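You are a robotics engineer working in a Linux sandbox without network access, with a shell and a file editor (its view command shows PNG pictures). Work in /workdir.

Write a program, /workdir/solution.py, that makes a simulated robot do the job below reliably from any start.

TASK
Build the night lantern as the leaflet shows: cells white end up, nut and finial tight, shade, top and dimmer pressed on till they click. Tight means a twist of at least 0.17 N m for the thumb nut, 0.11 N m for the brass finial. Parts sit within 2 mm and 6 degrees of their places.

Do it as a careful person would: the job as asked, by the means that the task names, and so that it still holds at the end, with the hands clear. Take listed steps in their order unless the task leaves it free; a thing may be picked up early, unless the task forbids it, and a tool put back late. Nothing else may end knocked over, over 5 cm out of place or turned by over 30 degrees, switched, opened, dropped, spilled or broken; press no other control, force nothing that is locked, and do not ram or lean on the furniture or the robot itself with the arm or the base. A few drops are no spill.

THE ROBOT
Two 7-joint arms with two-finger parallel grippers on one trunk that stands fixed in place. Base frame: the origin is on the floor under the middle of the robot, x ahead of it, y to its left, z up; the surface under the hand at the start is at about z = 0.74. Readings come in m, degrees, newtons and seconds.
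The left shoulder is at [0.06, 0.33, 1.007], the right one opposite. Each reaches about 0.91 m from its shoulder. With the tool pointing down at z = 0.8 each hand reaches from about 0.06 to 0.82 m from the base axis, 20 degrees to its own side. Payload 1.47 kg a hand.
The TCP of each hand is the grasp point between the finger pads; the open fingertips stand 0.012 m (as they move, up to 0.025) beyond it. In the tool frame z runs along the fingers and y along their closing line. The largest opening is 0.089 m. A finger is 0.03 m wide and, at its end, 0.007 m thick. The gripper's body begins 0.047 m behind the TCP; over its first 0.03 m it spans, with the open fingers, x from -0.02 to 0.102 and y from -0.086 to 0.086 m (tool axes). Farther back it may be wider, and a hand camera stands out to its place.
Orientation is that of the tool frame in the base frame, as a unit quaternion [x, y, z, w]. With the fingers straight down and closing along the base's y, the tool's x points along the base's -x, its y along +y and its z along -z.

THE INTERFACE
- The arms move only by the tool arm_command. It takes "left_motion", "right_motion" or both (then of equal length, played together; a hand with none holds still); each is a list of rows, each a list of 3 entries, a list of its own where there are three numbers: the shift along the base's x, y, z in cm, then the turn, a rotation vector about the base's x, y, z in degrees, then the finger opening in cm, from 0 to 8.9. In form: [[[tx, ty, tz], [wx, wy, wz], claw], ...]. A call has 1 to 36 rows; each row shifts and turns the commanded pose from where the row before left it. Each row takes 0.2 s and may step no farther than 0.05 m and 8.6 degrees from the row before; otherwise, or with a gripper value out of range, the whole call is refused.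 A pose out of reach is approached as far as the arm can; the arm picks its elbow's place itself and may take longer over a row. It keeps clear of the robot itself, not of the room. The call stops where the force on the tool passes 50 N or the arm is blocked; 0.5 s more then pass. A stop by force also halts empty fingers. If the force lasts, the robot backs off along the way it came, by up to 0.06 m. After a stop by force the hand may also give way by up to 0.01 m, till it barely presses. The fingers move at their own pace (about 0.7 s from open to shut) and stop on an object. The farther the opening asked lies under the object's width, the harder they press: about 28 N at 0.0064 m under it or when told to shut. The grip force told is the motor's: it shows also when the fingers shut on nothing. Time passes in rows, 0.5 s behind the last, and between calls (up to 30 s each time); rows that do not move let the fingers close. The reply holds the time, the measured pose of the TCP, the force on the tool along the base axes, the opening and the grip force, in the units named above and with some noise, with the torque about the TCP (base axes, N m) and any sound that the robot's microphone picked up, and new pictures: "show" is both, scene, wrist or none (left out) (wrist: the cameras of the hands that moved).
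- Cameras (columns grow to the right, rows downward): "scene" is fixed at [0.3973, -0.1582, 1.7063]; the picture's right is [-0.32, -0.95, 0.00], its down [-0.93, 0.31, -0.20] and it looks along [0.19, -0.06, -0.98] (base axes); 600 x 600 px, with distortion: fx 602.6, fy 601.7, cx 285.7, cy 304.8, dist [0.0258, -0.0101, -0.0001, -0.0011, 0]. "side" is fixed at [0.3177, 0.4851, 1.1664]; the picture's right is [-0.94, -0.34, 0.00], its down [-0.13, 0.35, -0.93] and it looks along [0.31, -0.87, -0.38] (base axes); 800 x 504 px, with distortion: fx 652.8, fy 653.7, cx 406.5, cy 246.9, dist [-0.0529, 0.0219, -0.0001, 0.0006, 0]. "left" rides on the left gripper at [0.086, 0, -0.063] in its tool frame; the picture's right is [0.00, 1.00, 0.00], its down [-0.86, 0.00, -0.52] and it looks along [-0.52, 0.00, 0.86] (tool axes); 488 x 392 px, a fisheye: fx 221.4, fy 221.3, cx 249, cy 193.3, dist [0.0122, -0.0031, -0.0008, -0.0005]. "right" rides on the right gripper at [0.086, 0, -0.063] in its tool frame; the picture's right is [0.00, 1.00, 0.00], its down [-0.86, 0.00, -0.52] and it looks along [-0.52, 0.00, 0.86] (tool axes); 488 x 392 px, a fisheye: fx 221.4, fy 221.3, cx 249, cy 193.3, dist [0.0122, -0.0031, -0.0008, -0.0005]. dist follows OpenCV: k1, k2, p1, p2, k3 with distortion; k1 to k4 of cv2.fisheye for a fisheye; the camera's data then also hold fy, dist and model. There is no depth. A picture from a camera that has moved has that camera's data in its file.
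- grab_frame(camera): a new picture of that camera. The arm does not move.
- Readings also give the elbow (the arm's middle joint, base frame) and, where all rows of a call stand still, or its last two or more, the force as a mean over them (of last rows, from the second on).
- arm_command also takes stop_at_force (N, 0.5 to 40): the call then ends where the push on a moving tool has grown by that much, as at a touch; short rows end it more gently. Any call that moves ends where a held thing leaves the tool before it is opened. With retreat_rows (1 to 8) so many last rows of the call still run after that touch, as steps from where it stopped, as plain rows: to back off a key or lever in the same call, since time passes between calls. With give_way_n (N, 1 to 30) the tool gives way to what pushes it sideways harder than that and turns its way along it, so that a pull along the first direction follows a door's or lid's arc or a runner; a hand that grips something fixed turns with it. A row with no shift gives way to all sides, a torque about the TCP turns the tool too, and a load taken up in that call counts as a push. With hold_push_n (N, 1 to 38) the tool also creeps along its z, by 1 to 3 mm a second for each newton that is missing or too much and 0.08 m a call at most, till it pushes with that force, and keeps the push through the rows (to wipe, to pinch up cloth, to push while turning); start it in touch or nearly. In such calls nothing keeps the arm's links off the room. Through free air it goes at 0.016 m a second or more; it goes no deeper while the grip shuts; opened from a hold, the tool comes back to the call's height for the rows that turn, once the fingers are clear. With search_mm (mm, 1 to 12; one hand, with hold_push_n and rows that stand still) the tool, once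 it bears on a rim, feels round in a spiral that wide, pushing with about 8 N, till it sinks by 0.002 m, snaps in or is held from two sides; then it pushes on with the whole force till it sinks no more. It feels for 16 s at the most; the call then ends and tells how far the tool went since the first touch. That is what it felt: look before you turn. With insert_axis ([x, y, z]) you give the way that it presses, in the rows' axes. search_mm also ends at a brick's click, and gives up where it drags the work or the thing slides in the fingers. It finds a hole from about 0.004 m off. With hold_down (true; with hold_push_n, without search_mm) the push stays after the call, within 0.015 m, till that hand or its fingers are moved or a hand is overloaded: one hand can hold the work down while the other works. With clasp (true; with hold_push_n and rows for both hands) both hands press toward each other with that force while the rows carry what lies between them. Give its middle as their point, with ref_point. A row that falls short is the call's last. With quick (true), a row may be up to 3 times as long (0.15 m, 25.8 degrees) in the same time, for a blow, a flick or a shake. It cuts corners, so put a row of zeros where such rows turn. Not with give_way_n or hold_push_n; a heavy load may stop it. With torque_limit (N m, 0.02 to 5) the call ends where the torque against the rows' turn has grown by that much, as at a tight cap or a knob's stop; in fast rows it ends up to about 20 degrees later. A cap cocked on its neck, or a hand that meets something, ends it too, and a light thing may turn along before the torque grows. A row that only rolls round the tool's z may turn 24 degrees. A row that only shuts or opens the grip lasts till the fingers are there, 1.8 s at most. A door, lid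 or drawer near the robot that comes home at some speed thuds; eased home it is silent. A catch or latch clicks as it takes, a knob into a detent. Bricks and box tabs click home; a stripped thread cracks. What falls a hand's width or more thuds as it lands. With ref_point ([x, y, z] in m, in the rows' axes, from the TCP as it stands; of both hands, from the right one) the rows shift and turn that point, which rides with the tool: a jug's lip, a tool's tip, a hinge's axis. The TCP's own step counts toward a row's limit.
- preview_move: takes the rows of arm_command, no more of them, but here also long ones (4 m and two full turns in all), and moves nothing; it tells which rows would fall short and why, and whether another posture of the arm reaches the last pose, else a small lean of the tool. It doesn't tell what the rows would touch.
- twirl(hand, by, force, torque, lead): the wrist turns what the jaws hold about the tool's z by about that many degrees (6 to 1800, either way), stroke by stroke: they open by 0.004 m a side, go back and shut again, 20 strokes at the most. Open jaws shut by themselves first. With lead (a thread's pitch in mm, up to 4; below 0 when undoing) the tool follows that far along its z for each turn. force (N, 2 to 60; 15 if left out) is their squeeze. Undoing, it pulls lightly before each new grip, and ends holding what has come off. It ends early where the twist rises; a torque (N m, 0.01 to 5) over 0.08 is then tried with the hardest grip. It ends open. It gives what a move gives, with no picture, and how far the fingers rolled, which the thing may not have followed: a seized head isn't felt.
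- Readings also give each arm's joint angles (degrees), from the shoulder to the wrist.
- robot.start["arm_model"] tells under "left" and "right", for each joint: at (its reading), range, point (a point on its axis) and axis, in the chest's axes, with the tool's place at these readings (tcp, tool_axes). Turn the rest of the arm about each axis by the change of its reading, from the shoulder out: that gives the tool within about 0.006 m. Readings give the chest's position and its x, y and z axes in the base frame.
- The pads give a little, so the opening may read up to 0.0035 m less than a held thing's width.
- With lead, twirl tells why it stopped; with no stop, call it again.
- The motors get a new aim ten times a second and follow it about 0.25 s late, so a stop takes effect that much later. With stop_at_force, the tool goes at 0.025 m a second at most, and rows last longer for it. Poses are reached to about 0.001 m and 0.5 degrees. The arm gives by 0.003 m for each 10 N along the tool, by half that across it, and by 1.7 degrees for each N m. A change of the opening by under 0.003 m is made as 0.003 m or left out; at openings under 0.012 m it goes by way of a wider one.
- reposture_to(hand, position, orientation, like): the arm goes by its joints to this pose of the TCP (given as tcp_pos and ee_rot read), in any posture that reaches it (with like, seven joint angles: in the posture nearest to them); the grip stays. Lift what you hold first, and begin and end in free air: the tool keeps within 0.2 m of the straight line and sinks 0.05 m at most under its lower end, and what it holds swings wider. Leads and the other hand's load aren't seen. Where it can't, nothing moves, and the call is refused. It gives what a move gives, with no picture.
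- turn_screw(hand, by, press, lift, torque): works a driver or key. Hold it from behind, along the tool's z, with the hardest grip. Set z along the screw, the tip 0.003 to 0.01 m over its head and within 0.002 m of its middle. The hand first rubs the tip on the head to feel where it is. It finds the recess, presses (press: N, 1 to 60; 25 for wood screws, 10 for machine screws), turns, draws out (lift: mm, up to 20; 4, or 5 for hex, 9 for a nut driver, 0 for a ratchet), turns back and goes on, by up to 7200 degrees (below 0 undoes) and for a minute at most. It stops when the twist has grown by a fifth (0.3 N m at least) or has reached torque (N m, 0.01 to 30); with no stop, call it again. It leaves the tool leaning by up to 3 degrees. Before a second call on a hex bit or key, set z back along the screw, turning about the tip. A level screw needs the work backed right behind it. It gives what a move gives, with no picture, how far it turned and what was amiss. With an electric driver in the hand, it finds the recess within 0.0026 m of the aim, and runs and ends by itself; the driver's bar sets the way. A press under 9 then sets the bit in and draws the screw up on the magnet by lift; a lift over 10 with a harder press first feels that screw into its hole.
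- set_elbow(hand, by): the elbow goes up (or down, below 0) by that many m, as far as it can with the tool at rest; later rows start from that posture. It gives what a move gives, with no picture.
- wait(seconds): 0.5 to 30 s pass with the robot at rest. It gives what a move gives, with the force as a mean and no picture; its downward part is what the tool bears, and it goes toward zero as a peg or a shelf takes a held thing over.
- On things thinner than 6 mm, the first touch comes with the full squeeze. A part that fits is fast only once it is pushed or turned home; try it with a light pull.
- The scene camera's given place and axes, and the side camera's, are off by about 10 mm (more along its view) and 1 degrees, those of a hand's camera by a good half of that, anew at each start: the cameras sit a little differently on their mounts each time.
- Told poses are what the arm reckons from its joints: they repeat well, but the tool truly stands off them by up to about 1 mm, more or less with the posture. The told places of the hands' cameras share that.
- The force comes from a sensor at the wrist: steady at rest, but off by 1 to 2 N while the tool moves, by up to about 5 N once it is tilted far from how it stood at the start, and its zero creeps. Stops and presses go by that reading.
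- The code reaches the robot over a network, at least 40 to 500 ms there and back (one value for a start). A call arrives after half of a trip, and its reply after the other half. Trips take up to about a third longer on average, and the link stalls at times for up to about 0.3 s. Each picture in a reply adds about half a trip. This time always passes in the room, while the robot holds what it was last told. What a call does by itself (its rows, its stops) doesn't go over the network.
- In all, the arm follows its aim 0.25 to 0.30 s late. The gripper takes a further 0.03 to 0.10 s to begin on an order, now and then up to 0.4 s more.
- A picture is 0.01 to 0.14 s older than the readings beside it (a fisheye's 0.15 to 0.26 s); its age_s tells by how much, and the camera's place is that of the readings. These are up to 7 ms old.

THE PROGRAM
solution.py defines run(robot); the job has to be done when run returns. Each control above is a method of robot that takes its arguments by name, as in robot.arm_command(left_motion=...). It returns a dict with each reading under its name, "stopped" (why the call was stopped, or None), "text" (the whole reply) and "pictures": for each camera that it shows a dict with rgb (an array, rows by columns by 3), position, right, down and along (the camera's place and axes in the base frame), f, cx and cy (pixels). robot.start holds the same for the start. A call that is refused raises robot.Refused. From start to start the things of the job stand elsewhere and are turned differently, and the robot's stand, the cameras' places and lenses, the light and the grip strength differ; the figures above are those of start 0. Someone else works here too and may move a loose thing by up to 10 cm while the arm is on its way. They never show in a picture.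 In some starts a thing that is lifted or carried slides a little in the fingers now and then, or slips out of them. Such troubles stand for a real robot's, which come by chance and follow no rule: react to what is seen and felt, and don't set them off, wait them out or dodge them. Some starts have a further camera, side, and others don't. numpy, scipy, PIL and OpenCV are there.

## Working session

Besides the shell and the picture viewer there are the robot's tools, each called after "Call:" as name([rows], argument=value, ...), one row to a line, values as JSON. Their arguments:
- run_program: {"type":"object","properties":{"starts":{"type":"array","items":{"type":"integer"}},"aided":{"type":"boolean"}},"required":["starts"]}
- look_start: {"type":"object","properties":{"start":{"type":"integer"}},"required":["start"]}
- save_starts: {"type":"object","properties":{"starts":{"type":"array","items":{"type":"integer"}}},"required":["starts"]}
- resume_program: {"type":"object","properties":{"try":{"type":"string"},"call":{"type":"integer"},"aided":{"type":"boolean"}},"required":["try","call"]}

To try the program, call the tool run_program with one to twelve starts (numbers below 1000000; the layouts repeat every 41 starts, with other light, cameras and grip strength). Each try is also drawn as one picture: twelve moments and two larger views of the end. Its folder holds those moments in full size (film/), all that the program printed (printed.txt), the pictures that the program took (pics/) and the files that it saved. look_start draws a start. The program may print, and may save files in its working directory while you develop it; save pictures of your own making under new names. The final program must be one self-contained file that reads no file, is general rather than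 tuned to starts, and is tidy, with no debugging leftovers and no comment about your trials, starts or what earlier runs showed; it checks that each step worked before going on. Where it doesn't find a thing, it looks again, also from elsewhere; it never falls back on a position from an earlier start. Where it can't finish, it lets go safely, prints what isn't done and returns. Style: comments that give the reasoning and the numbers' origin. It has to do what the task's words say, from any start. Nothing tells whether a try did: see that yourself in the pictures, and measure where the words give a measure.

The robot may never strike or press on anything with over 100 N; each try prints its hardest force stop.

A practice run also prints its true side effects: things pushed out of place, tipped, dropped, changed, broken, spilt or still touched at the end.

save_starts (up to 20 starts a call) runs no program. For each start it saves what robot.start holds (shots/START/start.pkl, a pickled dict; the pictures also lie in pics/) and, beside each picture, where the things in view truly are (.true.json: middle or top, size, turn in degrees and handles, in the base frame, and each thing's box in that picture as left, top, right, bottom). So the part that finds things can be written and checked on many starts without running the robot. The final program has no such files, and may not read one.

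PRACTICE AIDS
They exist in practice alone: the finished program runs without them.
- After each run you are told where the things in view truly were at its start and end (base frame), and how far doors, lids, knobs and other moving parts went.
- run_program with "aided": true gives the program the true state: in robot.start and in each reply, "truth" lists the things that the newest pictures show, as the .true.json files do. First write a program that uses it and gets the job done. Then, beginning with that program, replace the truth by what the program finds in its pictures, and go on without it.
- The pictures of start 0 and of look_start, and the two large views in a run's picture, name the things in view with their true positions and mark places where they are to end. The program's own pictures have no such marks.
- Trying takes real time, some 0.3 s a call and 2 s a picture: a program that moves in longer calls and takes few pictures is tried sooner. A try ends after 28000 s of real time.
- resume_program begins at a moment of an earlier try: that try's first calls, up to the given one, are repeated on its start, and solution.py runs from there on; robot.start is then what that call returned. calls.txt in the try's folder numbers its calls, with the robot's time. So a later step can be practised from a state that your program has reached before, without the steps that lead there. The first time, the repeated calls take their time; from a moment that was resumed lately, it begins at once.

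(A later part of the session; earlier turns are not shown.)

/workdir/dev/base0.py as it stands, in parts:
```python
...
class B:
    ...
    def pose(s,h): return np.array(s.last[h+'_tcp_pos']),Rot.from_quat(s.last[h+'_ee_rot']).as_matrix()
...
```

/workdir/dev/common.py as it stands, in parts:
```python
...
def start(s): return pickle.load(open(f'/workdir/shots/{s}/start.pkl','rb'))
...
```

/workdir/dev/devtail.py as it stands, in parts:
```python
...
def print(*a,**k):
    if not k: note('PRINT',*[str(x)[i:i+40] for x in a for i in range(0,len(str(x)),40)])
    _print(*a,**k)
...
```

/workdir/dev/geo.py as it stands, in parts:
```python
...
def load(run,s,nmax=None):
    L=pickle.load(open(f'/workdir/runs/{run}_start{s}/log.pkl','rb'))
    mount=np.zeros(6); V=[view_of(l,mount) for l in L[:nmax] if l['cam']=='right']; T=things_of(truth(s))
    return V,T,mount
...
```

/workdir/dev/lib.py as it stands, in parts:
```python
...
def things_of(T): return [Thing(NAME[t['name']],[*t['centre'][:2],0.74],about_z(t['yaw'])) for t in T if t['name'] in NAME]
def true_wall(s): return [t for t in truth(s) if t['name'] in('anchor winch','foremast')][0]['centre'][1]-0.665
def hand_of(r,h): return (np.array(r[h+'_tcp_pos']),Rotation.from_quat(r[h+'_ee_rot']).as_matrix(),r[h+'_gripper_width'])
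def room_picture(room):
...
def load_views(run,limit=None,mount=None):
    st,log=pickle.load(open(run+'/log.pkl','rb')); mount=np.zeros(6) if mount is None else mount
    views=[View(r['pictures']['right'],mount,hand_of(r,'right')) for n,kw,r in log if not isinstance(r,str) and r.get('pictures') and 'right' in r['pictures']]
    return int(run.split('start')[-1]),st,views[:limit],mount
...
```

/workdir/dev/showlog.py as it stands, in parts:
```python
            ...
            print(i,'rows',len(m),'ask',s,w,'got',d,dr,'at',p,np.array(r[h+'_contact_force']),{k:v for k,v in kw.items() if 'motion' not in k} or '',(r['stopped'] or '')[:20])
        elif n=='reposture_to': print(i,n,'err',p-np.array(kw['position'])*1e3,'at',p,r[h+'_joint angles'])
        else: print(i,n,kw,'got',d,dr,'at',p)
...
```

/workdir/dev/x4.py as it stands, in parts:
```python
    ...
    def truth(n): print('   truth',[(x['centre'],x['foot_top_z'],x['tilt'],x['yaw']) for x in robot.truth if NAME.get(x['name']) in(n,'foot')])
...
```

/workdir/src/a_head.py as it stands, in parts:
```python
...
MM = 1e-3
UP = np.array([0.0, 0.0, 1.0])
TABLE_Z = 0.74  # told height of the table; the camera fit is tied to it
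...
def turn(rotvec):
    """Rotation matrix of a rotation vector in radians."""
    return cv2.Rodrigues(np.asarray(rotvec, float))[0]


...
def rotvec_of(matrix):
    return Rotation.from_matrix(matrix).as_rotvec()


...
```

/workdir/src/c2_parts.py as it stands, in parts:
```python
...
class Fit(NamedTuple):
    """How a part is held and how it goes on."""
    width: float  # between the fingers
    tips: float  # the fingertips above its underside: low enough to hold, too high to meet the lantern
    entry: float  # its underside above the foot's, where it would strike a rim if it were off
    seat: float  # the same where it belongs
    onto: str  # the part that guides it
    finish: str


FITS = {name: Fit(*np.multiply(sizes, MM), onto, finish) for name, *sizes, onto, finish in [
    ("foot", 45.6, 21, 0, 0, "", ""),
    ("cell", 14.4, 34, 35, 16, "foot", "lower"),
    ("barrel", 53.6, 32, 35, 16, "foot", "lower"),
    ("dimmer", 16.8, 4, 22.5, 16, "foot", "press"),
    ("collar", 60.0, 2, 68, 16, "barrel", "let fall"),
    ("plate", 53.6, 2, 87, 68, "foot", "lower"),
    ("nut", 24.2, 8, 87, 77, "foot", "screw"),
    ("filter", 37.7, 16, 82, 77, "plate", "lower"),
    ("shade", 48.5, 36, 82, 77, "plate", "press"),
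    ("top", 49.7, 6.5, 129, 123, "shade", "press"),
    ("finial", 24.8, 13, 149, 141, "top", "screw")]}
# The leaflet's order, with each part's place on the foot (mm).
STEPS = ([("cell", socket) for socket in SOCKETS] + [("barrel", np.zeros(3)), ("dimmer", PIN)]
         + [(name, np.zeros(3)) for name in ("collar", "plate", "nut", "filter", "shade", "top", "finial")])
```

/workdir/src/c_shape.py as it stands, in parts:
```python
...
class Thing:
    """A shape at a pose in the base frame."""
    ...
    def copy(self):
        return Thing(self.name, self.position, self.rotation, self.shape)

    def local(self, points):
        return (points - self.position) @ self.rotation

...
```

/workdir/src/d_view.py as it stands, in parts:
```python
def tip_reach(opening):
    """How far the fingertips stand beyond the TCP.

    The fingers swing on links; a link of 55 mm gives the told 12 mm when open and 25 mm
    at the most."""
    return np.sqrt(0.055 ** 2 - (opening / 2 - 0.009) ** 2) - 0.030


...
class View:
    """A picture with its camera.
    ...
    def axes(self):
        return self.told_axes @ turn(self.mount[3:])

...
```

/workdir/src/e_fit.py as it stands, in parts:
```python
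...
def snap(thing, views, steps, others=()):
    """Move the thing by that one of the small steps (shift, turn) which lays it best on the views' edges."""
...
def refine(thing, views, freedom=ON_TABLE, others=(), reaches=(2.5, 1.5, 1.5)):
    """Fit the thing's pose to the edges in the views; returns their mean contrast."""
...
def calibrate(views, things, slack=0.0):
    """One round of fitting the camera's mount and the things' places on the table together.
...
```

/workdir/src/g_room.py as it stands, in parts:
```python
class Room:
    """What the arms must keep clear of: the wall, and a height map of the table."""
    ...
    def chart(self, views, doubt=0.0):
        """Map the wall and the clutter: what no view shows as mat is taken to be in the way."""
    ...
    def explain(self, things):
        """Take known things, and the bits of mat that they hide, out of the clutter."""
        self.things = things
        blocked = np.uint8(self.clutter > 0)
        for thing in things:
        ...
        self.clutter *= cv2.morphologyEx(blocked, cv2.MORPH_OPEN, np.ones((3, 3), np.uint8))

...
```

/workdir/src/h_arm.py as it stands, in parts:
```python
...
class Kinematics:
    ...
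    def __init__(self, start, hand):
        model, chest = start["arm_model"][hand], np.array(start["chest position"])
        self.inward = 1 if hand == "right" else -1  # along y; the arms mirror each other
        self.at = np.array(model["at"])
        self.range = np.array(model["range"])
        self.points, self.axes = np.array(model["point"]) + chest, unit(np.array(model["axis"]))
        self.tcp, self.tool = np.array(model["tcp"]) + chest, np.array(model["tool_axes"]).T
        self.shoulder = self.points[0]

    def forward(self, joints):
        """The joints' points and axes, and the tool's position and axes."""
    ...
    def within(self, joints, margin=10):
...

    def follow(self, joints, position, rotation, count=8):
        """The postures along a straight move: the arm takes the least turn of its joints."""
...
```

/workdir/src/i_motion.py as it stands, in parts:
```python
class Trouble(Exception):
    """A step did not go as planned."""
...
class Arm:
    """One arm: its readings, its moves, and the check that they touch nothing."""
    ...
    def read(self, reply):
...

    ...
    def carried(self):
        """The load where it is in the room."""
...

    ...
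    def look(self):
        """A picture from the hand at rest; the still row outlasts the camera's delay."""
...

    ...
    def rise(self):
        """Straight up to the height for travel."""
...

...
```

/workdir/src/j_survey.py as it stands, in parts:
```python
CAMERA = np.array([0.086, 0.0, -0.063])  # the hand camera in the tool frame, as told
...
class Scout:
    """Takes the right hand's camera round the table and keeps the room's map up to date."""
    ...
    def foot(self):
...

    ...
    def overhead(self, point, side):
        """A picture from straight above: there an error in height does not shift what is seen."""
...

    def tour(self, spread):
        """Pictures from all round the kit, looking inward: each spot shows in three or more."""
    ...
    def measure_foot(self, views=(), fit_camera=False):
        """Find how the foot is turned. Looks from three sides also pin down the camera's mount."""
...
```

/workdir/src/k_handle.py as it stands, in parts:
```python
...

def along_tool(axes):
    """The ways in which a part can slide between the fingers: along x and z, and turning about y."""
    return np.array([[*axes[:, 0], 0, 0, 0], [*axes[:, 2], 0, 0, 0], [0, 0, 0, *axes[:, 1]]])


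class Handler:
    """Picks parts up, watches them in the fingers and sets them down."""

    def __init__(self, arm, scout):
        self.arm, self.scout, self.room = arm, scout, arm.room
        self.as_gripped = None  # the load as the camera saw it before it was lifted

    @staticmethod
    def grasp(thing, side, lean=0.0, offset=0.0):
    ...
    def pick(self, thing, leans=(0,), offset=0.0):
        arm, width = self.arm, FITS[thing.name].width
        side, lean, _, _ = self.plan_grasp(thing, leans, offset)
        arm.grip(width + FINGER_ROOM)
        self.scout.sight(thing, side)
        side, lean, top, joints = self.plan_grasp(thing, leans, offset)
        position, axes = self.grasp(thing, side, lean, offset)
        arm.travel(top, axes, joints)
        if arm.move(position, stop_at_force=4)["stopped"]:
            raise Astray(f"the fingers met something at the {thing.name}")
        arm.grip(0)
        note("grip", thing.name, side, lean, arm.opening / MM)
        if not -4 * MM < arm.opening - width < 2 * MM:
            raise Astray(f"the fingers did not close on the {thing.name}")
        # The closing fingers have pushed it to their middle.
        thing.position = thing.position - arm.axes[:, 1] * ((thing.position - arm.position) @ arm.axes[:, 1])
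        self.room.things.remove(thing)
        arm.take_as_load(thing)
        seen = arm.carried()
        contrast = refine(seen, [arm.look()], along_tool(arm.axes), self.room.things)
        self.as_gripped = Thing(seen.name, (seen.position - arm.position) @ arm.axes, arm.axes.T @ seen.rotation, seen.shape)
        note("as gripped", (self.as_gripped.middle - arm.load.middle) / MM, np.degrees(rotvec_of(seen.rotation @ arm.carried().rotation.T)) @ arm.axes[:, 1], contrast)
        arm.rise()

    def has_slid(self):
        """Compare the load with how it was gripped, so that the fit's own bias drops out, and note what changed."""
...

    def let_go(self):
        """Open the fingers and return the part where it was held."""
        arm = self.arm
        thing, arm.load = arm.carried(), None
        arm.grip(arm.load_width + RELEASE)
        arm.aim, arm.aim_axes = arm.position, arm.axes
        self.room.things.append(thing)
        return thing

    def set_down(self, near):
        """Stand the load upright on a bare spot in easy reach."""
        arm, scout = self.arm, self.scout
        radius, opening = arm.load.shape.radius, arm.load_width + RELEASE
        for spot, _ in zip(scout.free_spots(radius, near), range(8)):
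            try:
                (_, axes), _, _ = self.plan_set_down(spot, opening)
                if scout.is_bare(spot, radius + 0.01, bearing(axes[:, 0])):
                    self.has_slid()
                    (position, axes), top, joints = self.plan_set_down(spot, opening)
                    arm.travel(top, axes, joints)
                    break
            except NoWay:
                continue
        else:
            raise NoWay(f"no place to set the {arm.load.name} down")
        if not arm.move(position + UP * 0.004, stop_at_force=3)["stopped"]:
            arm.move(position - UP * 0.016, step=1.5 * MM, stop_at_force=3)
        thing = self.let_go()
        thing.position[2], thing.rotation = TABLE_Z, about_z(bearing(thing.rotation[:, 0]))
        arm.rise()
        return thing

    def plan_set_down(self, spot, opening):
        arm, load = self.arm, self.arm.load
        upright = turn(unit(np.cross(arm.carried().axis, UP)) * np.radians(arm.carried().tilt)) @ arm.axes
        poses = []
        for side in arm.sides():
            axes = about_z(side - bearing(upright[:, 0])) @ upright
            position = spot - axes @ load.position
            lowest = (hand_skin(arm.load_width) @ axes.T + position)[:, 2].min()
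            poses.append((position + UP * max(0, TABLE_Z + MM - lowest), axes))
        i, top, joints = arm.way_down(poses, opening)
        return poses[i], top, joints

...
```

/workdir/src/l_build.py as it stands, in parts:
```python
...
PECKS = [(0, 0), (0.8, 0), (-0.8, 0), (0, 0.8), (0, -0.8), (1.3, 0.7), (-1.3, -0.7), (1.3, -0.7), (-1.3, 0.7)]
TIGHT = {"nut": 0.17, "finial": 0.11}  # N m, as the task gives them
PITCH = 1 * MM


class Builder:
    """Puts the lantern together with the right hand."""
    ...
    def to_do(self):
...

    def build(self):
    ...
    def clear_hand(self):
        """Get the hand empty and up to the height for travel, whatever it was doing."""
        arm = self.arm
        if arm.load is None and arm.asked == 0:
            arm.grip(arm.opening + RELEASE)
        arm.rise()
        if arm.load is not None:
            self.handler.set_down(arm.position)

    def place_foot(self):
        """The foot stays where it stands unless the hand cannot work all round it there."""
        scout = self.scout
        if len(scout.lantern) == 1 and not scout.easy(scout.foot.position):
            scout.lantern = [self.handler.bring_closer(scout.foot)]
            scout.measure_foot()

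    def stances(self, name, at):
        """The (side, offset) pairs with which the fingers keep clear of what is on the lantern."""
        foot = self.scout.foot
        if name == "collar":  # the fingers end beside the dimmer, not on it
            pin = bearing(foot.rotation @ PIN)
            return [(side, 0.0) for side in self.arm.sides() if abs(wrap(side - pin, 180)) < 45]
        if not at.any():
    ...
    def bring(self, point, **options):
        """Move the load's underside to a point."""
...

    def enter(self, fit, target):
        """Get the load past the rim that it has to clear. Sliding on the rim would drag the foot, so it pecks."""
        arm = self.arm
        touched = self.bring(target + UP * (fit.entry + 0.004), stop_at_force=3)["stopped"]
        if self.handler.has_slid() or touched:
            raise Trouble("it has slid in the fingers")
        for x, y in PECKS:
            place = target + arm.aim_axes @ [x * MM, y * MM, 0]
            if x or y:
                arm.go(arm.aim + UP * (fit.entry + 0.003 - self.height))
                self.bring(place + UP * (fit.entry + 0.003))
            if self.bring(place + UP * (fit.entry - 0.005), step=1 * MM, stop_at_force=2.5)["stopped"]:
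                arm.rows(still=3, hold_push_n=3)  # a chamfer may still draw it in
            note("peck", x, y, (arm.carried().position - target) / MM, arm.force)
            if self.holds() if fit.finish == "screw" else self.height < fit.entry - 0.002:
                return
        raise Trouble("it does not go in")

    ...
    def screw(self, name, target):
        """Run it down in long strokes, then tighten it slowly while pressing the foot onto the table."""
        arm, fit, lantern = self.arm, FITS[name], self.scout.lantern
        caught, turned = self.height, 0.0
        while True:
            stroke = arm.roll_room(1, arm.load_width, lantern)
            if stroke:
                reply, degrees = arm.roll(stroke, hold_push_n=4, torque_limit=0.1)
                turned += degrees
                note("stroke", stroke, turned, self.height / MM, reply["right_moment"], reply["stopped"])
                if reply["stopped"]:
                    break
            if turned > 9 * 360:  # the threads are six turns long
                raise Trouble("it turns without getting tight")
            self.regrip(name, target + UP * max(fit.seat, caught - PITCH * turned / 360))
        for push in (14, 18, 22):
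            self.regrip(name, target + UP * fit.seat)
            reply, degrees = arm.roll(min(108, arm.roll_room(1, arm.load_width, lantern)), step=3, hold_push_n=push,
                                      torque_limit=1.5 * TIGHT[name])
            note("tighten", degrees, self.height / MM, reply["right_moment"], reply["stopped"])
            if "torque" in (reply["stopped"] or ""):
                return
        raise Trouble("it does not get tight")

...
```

```bash
cd /workdir; cat > /tmp/inhand.py <<'E'
import sys; sys.path.insert(0,'/workdir/dev')
from lib import *
OFF={'cell':-7e-3,'dimmer':-5e-3}
def pairs(run):
    s,st,views,mount=load_views(run,8); T=things_of(truth(s))
    for slack in(0.02,0.008,0,0): calibrate(views,T,slack)
    st,log=pickle.load(open(run+'/log.pkl','rb')); tags=pickle.load(open(run+'/tags.pkl','rb'))
    V=lambda i: View(log[i-1][2]['pictures']['right'],mount,hand_of(log[i-1][2],'right'))
    ref=None
    for t,i in tags:
        if '010' in run:
            n,_,k=t.partition(' ')
            if k=='grip': ref=(n,V(i),i)
            if k in('stack','hover') and ref: yield ref,V(i),i,k
        else:
            if t.startswith('MOUNT'): n=t.split()[1]
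            if t=='as gripped': ref=(n,V(i),i)
            if t=='in hand' or t=='sight foot': yield ref,V(i),i,t[:5]
def held(n,v,local): 
    p,a,o=v.hand; return Thing(n,p+a@local.position,a@local.rotation)
def ways(a,tilt): return along_tool(a)[[1,2] if tilt else [1]]
if __name__=='__main__':
  for run in ['/workdir/runs/010_start16','/workdir/runs/010_start18','/workdir/runs/010_start11','/workdir/runs/016_start16','/workdir/runs/016_start11']:
    last=None
    for (n,v0,i0),v,i,k in pairs(run):
        f=FITS[n]; load=Thing(n,[OFF.get(n,0),0,f.tips+tip_reach(f.width)],np.diag([1,-1,-1.]))
        t=held(n,v0,load); W=ways(v0.hand[1],True); c0=refine(t,[v0],W); p,a,_=v0.hand
        g=Thing(n,(t.position-p)@a,a.T@t.rotation)
        was=held(n,v,g); W=ways(v.hand[1],True); near,far=was.copy(),was.copy()
        steps=np.stack(np.meshgrid(np.arange(-16,17)*MM,np.radians([-12,-8,-4,0,4,8,12])),-1).reshape(-1,2)
        snap(far,[v],steps@W); cs=[refine(x,[v],W) for x in(near,far)]; seen=near if cs[0]>0.8*cs[1] else far; a=v.hand[1]
        if last!=i0: print(f'\n{run[-7:]} {n} ref {(g.middle-load.middle)[2]*1e3:.1f} {np.degrees(rotvec_of(g.rotation@load.rotation.T))[1]:.0f} c{c0:.2f}',end=':'); last=i0
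        print(f'  {k[:2]} {((seen.middle-was.middle)@a)[2]*1e3:.1f} {np.degrees(rotvec_of(seen.rotation@was.rotation.T)@a)[1]:.0f}d {max(cs):.2f}',end='')
E
python3 /tmp/inhand.py
```

```text
start16 cell ref 0.8 1 c0.15:  st 10.4 1d 0.26  st 12.3 10d 0.26  ho 12.4 11d 0.15
start16 cell ref 1.1 5 c0.26:  st -2.3 -6d 0.30  st -0.0 1d 0.35  ho 0.4 1d 0.28
start16 cell ref -0.9 -0 c0.29:  st 0.6 -1d 0.32  st -0.8 -1d 0.27  ho -0.8 -0d 0.30
start16 barrel ref -0.5 -0 c0.34:  st 0.2 1d 0.36  st -0.3 -0d 0.32  ho -0.1 0d 0.32
start16 dimmer ref -0.1 -1 c0.26:  st -0.5 -1d 0.33  st 0.1 1d 0.28  ho -0.7 8d 0.20
start16 collar ref -0.7 -1 c0.32:  st -0.1 1d 0.41  st -0.1 1d 0.39  ho -0.3 1d 0.40
start16 plate ref -0.3 -0 c0.31:  st -0.2 2d 0.33  st -0.3 0d 0.30  ho -0.1 -0d 0.31
start16 nut ref -0.5 -0 c0.27:  st 0.1 4d 0.31  st 0.1 1d 0.29  ho 0.3 0d 0.28
start16 filter ref -0.9 -0 c0.36:  st 0.6 0d 0.34  st -0.3 -0d 0.33  ho -0.1 -0d 0.34
start16 shade ref -0.2 0 c0.35:  st -0.0 0d 0.40  st -0.5 -0d 0.35  ho -0.2 -0d 0.35
start16 top ref -0.3 -1 c0.32:  st -0.6 1d 0.34  st -0.2 0d 0.30  ho -0.6 0d 0.29
start16 finial ref -1.4 1 c0.24:  st -0.0 -1d 0.28  st -0.2 -1d 0.28  ho -0.7 -1d 0.20
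start18 cell ref -0.0 -1 c0.19:  st -1.0 -1d 0.31  st 0.2 -0d 0.31  ho -0.3 0d 0.26
start18 cell ref -0.9 -1 c0.26:  st 0.0 -1d 0.40  st 0.2 1d 0.22  ho 0.4 0d 0.26
start18 cell ref -0.6 -1 c0.19:  st 1.2 1d 0.25  st 0.1 -0d 0.33  ho 0.5 1d 0.25
start18 barrel ref 0.1 -0 c0.31:  st -0.3 -0d 0.29  st 0.3 0d 0.33  ho -0.1 0d 0.27
start18 dimmer ref -0.8 -1 c0.10:  st 0.5 1d 0.28  st -0.4 11d 0.32  ho 12.0 -5d 0.09
start18 collar ref -0.5 0 c0.28:  st 0.3 -1d 0.35  st -0.3 -0d 0.34  ho -0.9 -0d 0.34
start18 plate ref -0.9 -0 c0.31:  st -0.9 1d 0.28  st -0.4 1d 0.29  ho -0.2 0d 0.30
start18 nut ref 0.1 -0 c0.30:  st -1.3 2d 0.28  st 0.1 -0d 0.20  ho -0.2 -1d 0.27
start18 filter ref -0.2 -0 c0.30:  st -0.2 1d 0.31  st 0.1 0d 0.26  ho 0.1 -0d 0.32
start11 cell ref -1.1 -1 c0.29:  st -1.3 -1d 0.32  st -0.4 -1d 0.33  ho -0.5 -0d 0.25
start11 cell ref -0.1 1 c0.11:  st 12.6 -2d 0.20  st 11.8 -3d 0.29  ho 11.9 -2d 0.22
start11 cell ref -0.6 -1 c0.20:  st 0.7 1d 0.34  st -0.2 -1d 0.35  ho -0.2 -0d 0.27
start11 barrel ref -0.6 -0 c0.32:  st -0.4 0d 0.31  st 0.1 0d 0.31  ho 0.4 0d 0.30
start11 dimmer ref 0.1 -1 c-0.00:  st -0.7 2d 0.20  st 17.1 -13d 0.07  ho 1.3 3d 0.11
start11 collar ref -0.8 1 c0.27:  st -0.8 -2d 0.34  st -0.6 -1d 0.37  ho -1.2 -1d 0.38
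start11 plate ref -1.0 0 c0.34:  st -0.5 1d 0.30  st -0.4 1d 0.33  ho -0.4 0d 0.34
start11 nut ref 0.1 1 c0.32:  st -0.7 2d 0.30  st 0.0 1d 0.28  ho -0.2 -1d 0.24
start11 filter ref -0.3 -1 c0.31:  st -5.2 1d 0.28  st -11.3 -1d 0.29  ho -10.0 0d 0.31
start11 shade ref 0.0 -0 c0.41:  st -0.4 0d 0.32  st -0.4 0d 0.38  ho 0.2 0d 0.39
start11 top ref -0.4 -1 c0.34:  st 3.6 2d 0.30  st 4.5 1d 0.39  ho 4.6 1d 0.36
start16 cell ref -0.8 -1 c0.26:  si -0.2 -0d 0.38  in -0.1 0d 0.35  in -0.2 0d 0.30
start16 cell ref -0.4 -1 c0.35:  si 0.1 -0d 0.31  in -0.0 0d 0.31  in 0.7 1d 0.35
start16 cell ref 0.7 -1 c0.34:  si -0.5 -0d 0.33  in 0.4 0d 0.33  in -0.0 0d 0.34
start16 cell ref 0.3 -1 c0.33:  si -0.4 -0d 0.35  in 0.2 0d 0.32
start16 cell ref 0.3 0 c0.27:  si 0.1 1d 0.35  in 0.4 -1d 0.26
start16 cell ref 0.8 1 c0.33:  si -1.0 -3d 0.29  in -1.0 -3d 0.28  in -1.0 -2d 0.25
start16 cell ref 0.4 -0 c0.23:  si 0.7 0d 0.32  in -0.3 0d 0.29  in 0.1 -0d 0.30
start16 cell ref 0.0 -0 c0.31:  si -0.2 -1d 0.31  in -0.0 0d 0.33  in -0.6 -1d 0.32
start16 cell ref 0.5 -0 c0.33:  si -0.5 -0d 0.29  in -0.7 -2d 0.29  in -0.4 -0d 0.32
start16 cell ref 0.2 -0 c0.33:  si 0.2 1d 0.22  in -0.3 -1d 0.31  in -0.5 -0d 0.36
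start16 cell ref 0.2 -0 c0.32:  si -0.2 -0d 0.24  in -0.0 -1d 0.27  in -0.6 -1d 0.31
start16 cell ref 0.1 -1 c0.30:  si -0.2 0d 0.27  in -0.3 0d 0.29  in -0.3 0d 0.33
start16 cell ref 0.4 -0 c0.29:  si -0.4 0d 0.29  in -0.6 -0d 0.31
start16 barrel ref -0.3 1 c0.29:  si 2.4 -2d 0.40  in -0.4 -1d 0.30
start16 dimmer ref -0.3 -2 c0.19:  si 0.6 1d 0.23  in 13.0 -3d 0.18
start11 cell ref -0.7 -1 c0.25:  si 1.6 0d 0.30  in 1.8 1d 0.29
```

```bash
cd /workdir; python3 - <<'E'
def sub(f,a,b,n=1):
    s=open(f).read(); assert a in s,(f,a); open(f,'w').write(s.replace(a,b,n))
def cut(f,a,b,new):
    s=open(f).read(); i=s.index(a); j=s.index(b,i); open(f,'w').write(s[:i]+new+s[j:])
f='src/k_handle.py'
cut(f,'def along_tool','class Handler','')
sub(f,'''        self.as_gripped = None  # the load as the camera saw it before it was lifted
''','')
cut(f,'        seen = arm.carried()\n','    def let_go','''        arm.rise()

    def check_slide(self):
        """Look whether the load has slid along the fingers, and take that into its pose."""
        arm, view = self.arm, self.arm.look()
        way = np.r_[arm.axes[:, 2], 0, 0, 0][None]  # one picture cannot tell this from a slide across
        near, far = arm.carried(), arm.carried()
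        snap(far, [view], np.arange(-18, 19)[:, None] * MM * way, self.room.things)
        contrasts = [refine(thing, [view], way, self.room.things) for thing in (near, far)]
        # Another edge behind it must not be taken for it, nor grain for the black dimmer.
        seen = far if contrasts[1] > max(0.2, 1.25 * contrasts[0]) else near
        slide = (seen.position - arm.carried().position) @ arm.axes[:, 2]
        note("in hand", slide / MM, contrasts)
        if abs(slide) > 1.5 * MM:  # the fit's own scatter
            arm.load.position[2] += slide

''')
sub(f,'self.has_slid()','self.check_slide()')
sub(f,'position = spot - axes @ load.position','position = spot + UP * MM - axes @ load.position')
f='src/c2_parts.py'
cut(f,'    tips: float','# The leaflet','''    tips: float  # the fingertips above its underside
    lowest: float  # any lower, they would meet the lantern or the part the palm
    highest: float  # any higher, they would not hold it
    entry: float  # its underside above the foot's, where it would strike a rim if it were off
    seat: float  # the same where it belongs
    onto: str  # the part that guides it
    finish: str


FITS = {name: Fit(*np.multiply(sizes, MM), onto, finish) for name, *sizes, onto, finish in [
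    ("foot", 45.6, 21, 18, 28, 0, 0, "", ""),
    ("cell", 14.4, 34, 22, 42, 35, 16, "foot", "lower"),
    ("barrel", 53.6, 32, 22, 44, 35, 16, "foot", "lower"),
    ("dimmer", 16.8, 4, 3, 8, 22.5, 16, "foot", "press"),
    ("collar", 60.0, 2, 1, 6, 68, 16, "barrel", "let fall"),
    ("plate", 53.6, 2, 0, 4, 87, 68, "foot", "lower"),
    ("nut", 24.2, 8, 6, 11, 87, 77, "foot", "screw"),
    ("filter", 37.7, 16, 8, 27, 82, 77, "plate", "lower"),
    ("shade", 48.5, 36, 26, 43, 82, 77, "plate", "press"),
    ("top", 49.7, 6.5, 3, 9, 129, 123, "shade", "press"),
    ("finial", 24.8, 13, 5, 19, 149, 141, "top", "screw")]}
''')
f='src/l_build.py'
cut(f,'        touched = self.bring','        for x, y in PECKS','''        self.handler.check_slide()
        if not fit.lowest < arm.load.position[2] - tip_reach(fit.width) < fit.highest:
            raise Trouble("it has slid in the fingers")
        if self.bring(target + UP * (fit.entry + 0.004), stop_at_force=3)["stopped"]:
            raise Trouble("it met something on the way down")
''')
sub(f,'caught, turned = self.height, 0.0','turned = 0.0')
sub(f,'UP * max(fit.seat, caught - PITCH * turned / 360))','UP * (fit.seat + PITCH * max(0, TURNS - turned / 360)))')
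sub(f,'if turned > 9 * 360:  # the threads are six turns long','if turned > 1.5 * TURNS * 360:')
sub(f,'PITCH = 1 * MM\n','PITCH, TURNS = 1 * MM, 6  # of both threads\n')
E
cat > dev/fake.py <<'E'
"""kinematic stand-in for the robot: tests planning and logic only"""
import sys; sys.path.insert(0,'/workdir/dev')
import lib
from lib import *
import time,copy
def base_clutter():
    try: return pickle.load(open('/tmp/clutter.pkl','rb'))
    except Exception:
        s,st,views,mount=load_views('/workdir/runs/016_start16',8); T=things_of(truth(s))
        for slack in(0.02,0.008,0,0): calibrate(views,T,slack)
        room=Room(); room.chart(views); room.explain(T); r=(room.clutter,room.front,room.wall,origin(s)); pickle.dump(r,open('/tmp/clutter.pkl','wb')); return r
def origin(s):
    T={t['name']:t['centre'] for t in truth(s)}
    return np.array(T['anchor winch'][:2]) if 'anchor winch' in T else np.array(T['foremast'][:2])-[0.1,0]
class Fake:
    class Refused(Exception): pass
    def __init__(self,s):
        self.start=start(s); self.s=s; self.state={k:v for k,v in self.start.items() if k!='pictures'}; self.t=0; self.log=[]; self.turned=0; self.last={'time_s':0}
    def reply(self,stopped=None,text=''):
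        self.log.append(0); self.last={'time_s':self.t}; return dict(self.state,stopped=stopped,text=text,right_moment=0,pictures=self.start['pictures'])
    def set(self,h,q,p,R):
        self.state.update({h+'_tcp_pos':p,h+'_ee_rot':Rotation.from_matrix(R).as_quat(),h+'_joint angles':q})
    def reposture_to(self,hand,position,orientation,like):
        self.t+=1.5+np.abs(np.array(like)-self.state[hand+'_joint angles']).max()/70
        self.set(hand,np.array(like),np.array(position),Rotation.from_quat(orientation).as_matrix()); return self.reply()
    def arm_command(self,right_motion,show=None,stop_at_force=None,hold_push_n=None,torque_limit=None):
        arm=self.b.arm; p,R,q=arm.position.copy(),arm.axes,arm.joints; stopped=None; text=''
        assert 1<=len(right_motion)<=36
        for sh,w,c in right_motion:
            assert np.linalg.norm(sh)<=5 and (np.linalg.norm(w)<=8.6 or np.linalg.norm(w)<=24 and not any(sh)) and 0<=c<=8.9001
            p=p+np.array(sh)/100; R=turn(np.radians(w))@R; self.t+=max(0.2,np.linalg.norm(sh)/2.5 if stop_at_force else 0)
            if arm.load is not None:
                f=FITS[arm.load.name]; under=p+R@arm.load.position; on=arm.load.name!='foot' and np.linalg.norm((under-self.b.scout.foot.position)[:2])<0.05
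                floor=TABLE_Z+(f.seat+{'press':0.0014,'screw':0.006}.get(f.finish,0) if on else 0)
                if stop_at_force and sh[2]<0 and under[2]<floor: p[2]+=floor-under[2]; stopped='touch'
                if stop_at_force and sh[2]>0 and f.finish=='screw': stopped='touch'; self.turned=0
                if torque_limit:
                    self.turned+=np.linalg.norm(w)
                    if self.turned>2160+(70 if torque_limit>0.12 else 0): stopped='torque'
                if hold_push_n and hold_push_n>=18: text='snap'
            q=arm.model.follow(q,p,R,2)[-1]
            if not arm.model.within(q,3) and not 28<q[3]<166 or np.linalg.norm(arm.model.forward(q)[2]-p)>0.002: print('   SHORT',q,p)
            if stopped: break
        self.t+=0.8; self.set('right',q,p,R)
        if c>0: self.state['right_gripper_width']=c/100
        elif arm.load is None:
            tip=p+R[:,2]*0.022; near=[t for t in self.b.room.things if np.linalg.norm((t.position-tip)[:2])<0.03 and (t not in self.b.scout.lantern or len(self.b.scout.lantern)==1)]
            self.state['right_gripper_width']=FITS[near[0].name if near else self.b.to_do[0]].width
        return self.reply(stopped,text)
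def fake_survey(self,names,spread=1.0):
    if self.lantern: print('   resurvey'); self.tour(spread); return
    s=self.arm.robot.s; clutter,front,wall,o=base_clutter(); d=origin(s)-o
    self.room.clutter=cv2.warpAffine(clutter,np.float32([[1,0,round(d[1]/0.002)],[0,1,round(d[0]/0.002)]]),clutter.shape[::-1],flags=cv2.INTER_NEAREST,borderMode=cv2.BORDER_REPLICATE)
    self.room.front,self.room.wall=front+d[0],true_wall(s)+0.003
    T=things_of(truth(s)); self.room.things=T; self.lantern=[t for t in T if t.name=='foot']; self.tour(spread); self.measure_foot()
def fake_measure(self,views=(),fit_camera=False):
    for side in sorted((210,330,90),key=self.arm.wrist_turn): self.overhead(self.foot.position+UP*0.047,side)
Scout.survey=fake_survey; Scout.measure_foot=fake_measure
lib.snap=lambda *a,**k: None; lib.refine=lambda *a,**k: 0.3
_bare=Scout.is_bare; Scout.is_bare=lambda self,spot,radius,side: bool(self.overhead(spot+UP*0.04,side))
Arm.view_in=lambda self,reply: View(reply['pictures'][self.hand],self.mount,(self.position,self.axes,self.opening)) if 'arm_model' in reply and 'stopped' not in reply or not self.robot.log else 1
_over=Scout.overhead
def over(self,point,side):
    v=_over(self,point,side); eye=self.arm.position+self.arm.axes@CAMERA; off=np.linalg.norm((eye-point)[:2])
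    if off>0.02: events.append(f'oblique {off*1e3:.0f}')
    return v
Scout.overhead=over
def note(*a):
    if a[0]=='grip' and (a[3] or a[1]=='foot'): events.append(f'{a[1]} lean {a[3]}')
    if a[0]=='stroke': strokes.append(a[1])
lib.note=note
def trial(s):
    global events,strokes
    events=[];strokes=[]; rb=Fake(s); t0=time.process_time(); b=rb.b=Builder(rb)
    try: b.build()
    except Trouble as e: print('   END',e)
    print(s,'left',b.to_do,'calls',len(rb.log),'t',round(rb.t),'cpu',round(time.process_time()-t0,1),'strokes',len(strokes),events,flush=True)
if __name__=='__main__':
    for s in sys.argv[1:]: trial(int(s))
E
export OMP_NUM_THREADS=1 OPENBLAS_NUM_THREADS=1; timeout 300 python3 dev/fake.py 16 11
```

```text
16 left [] calls 355 t 605 cpu 31.9 strokes 15 []
11 left [] calls 361 t 610 cpu 27.9 strokes 16 []
```

```bash
cd /workdir; export OMP_NUM_THREADS=1 OPENBLAS_NUM_THREADS=1; (timeout 560 python3 dev/fake.py 0 1 2 3 4 5 6 7 8 9 10 12 13 14 > /tmp/f1.txt 2>&1 &) ; timeout 560 python3 dev/fake.py 15 17 18 19 20 21 22 23 24 25 26 27 28 29 > /tmp/f2.txt 2>&1; sleep 5; cat /tmp/f1.txt /tmp/f2.txt | uniq -c | cut -c1-220
```

```text
      1 0 left [] calls 373 t 643 cpu 53.8 strokes 16 ['cell lean 15']
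      1 1 left [] calls 372 t 637 cpu 73.8 strokes 16 ['collar lean 25']
      1    SHORT [ 21.46  68.99 -10.71  27.93  10.06  83.52 106.44] [ 0.74 -0.1   0.85]
      1    SHORT [ 20.18  70.49  -8.23  20.13   7.76  89.51 107.39] [ 0.74 -0.1   0.88]
      1 2 left [] calls 391 t 658 cpu 138.1 strokes 16 ['oblique 45', 'collar lean 35', 'shade lean 15']
      1 3 left [] calls 370 t 627 cpu 55.5 strokes 16 ['collar lean 15']
      1 finial: the wrist has no room to turn
      1 finial: no finial is to be seen
      1    resurvey
      1 finial: no finial is to be seen
      1    resurvey
      1 finial: no finial is to be seen
      1    resurvey
      1 finial: no finial is to be seen
      1    resurvey
      1 finial: no finial is to be seen
      1    resurvey
      1 finial: no finial is to be seen
      1    resurvey
      1 finial: no finial is to be seen
      1 4 left ['finial'] calls 468 t 774 cpu 48.5 strokes 16 ['collar lean 15']
      1 nut: the wrist has no room to turn
      1 nut: no nut is to be seen
      1    resurvey
      1 nut: no nut is to be seen
      1    resurvey
      1 nut: no nut is to be seen
      1    resurvey
      1 nut: no nut is to be seen
      1    resurvey
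      1 nut: no nut is to be seen
      1    resurvey
      1 nut: no nut is to be seen
      1    resurvey
      1 nut: no nut is to be seen
      1 5 left ['nut', 'filter', 'shade', 'top', 'finial'] calls 315 t 527 cpu 24.9 strokes 8 []
      1 6 left [] calls 379 t 655 cpu 42.6 strokes 16 ['foot lean -15']
      1 7 left [] calls 367 t 624 cpu 62.2 strokes 16 ['shade lean 15']
      1    SHORT [-148.13  -72.33  153.38   22.26   40.22   85.84  -83.76] [0.68 0.05 0.87]
      1 nut: the wrist has no room to turn
      1 nut: no nut is to be seen
      1    resurvey
      1 nut: no nut is to be seen
      1    resurvey
      1 nut: no nut is to be seen
      1    resurvey
      1 nut: no nut is to be seen
      1    resurvey
      1 nut: no nut is to be seen
      1    resurvey
      1 nut: no nut is to be seen
      1    resurvey
      1 nut: no nut is to be seen
      1 15 left ['nut', 'filter', 'shade', 'top', 'finial'] calls 347 t 569 cpu 77.5 strokes 8 ['barrel lean 15', 'dimmer lean 15']
      1 17 left [] calls 404 t 700 cpu 75.4 strokes 16 ['cell lean -15', 'collar lean 15', 'shade lean 15']
      1 18 left [] calls 347 t 593 cpu 37.5 strokes 15 []
      1 19 left [] calls 373 t 635 cpu 50.6 strokes 16 ['plate lean 15']
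      1 20 left [] calls 384 t 662 cpu 75.0 strokes 16 ['collar lean 15', 'shade lean 15']
      1    SHORT [-152.03  -74.51  127.9    26.99   40.31   76.34   38.23] [ 0.8  -0.15  0.87]
      1 21 left [] calls 392 t 660 cpu 119.0 strokes 16 ['barrel lean 15', 'collar lean 25']
      1 22 left [] calls 358 t 632 cpu 46.0 strokes 15 []
      1 23 left [] calls 358 t 610 cpu 33.2 strokes 16 []
```

```bash
cd /workdir; export OMP_NUM_THREADS=1 OPENBLAS_NUM_THREADS=1; pkill -f fake.py; timeout 560 python3 -m cProfile -s cumtime dev/fake.py 1 | head -45 | cut -c1-130; nproc
```

```text
1 left [] calls 372 t 637 cpu 90.6 strokes 16 ['collar lean 25']
         23566840 function calls (23538196 primitive calls) in 91.441 seconds

   Ordered by: cumulative time

   ncalls  tottime  percall  cumtime  percall filename:lineno(function)
    524/1    0.006    0.000   91.444   91.444 {built-in method builtins.exec}
        1    0.000    0.000   91.444   91.444 fake.py:1(<module>)
        1    0.000    0.000   90.636   90.636 fake.py:72(trial)
        1    0.000    0.000   90.461   90.461 l_build.py:25(build)
       12    0.002    0.000   89.792    7.483 l_build.py:81(mount)
     9379    0.259    0.000   75.992    0.008 g_room.py:82(headroom)
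     9380    0.354    0.000   75.155    0.008 g_room.py:68(heights)
       82    0.076    0.001   71.573    0.873 i_motion.py:159(way_down)
       12    0.000    0.000   70.546    5.879 l_build.py:109(fetch)
    12819   45.485    0.004   67.158    0.005 g_room.py:54(stamp)
       38    0.002    0.000   63.905    1.682 k_handle.py:22(plan_grasp)
       13    0.001    0.000   60.724    4.671 k_handle.py:33(pick)
        1    0.000    0.000   49.311   49.311 k_handle.py:111(bring_closer)
     4068    0.013    0.000   39.434    0.010 i_motion.py:125(lack)
      555    0.049    0.000   36.924    0.067 i_motion.py:129(above)
     4111    0.419    0.000   15.362    0.004 i_motion.py:133(spare)
   253127    0.234    0.000   10.184    0.000 c_shape.py:102(tilt)
   253127    1.619    0.000    9.761    0.000 a_head.py:43(angle_between)
       64    0.010    0.000    9.409    0.147 i_motion.py:227(travel)
       64    0.017    0.000    9.318    0.146 i_motion.py:193(route)
       36    0.002    0.000    7.747    0.215 l_build.py:73(plan_stance)
      289    0.006    0.000    7.365    0.025 i_motion.py:198(free)
     3186    0.009    0.000    7.341    0.002 i_motion.py:195(spare)
       37    0.002    0.000    6.907    0.187 j_survey.py:34(view_from)
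       29    0.000    0.000    6.522    0.225 fake.py:63(over)
       29    0.000    0.000    6.521    0.225 j_survey.py:51(overhead)
     1206    6.393    0.005    6.393    0.005 {dilate}
       25    0.001    0.000    6.308    0.252 j_survey.py:118(sight)
   544291    1.805    0.000    6.030    0.000 a_head.py:14(unit)
276267/263857    0.127    0.000    5.905    0.000 {built-in method builtins.min}
      225    0.001    0.000    5.776    0.026 i_motion.py:173(<genexpr>)
   253127    4.989    0.000    5.215    0.000 numeric.py:98(zeros_like)
    33470    2.608    0.000    4.845    0.000 h_arm.py:47(forward)
     1772    0.255    0.000    4.780    0.003 h_arm.py:107(follow)
   555381    2.482    0.000    4.383    0.000 _linalg.py:2623(norm)
    17565    0.192    0.000    4.373    0.000 h_arm.py:63(step)
      329    0.003    0.000    3.958    0.012 {built-in method builtins.all}
     2897    0.006    0.000    3.956    0.001 i_motion.py:201(<genexpr>)
     1178    0.004    0.000    3.782    0.003 i_motion.py:149(postures)
1
```

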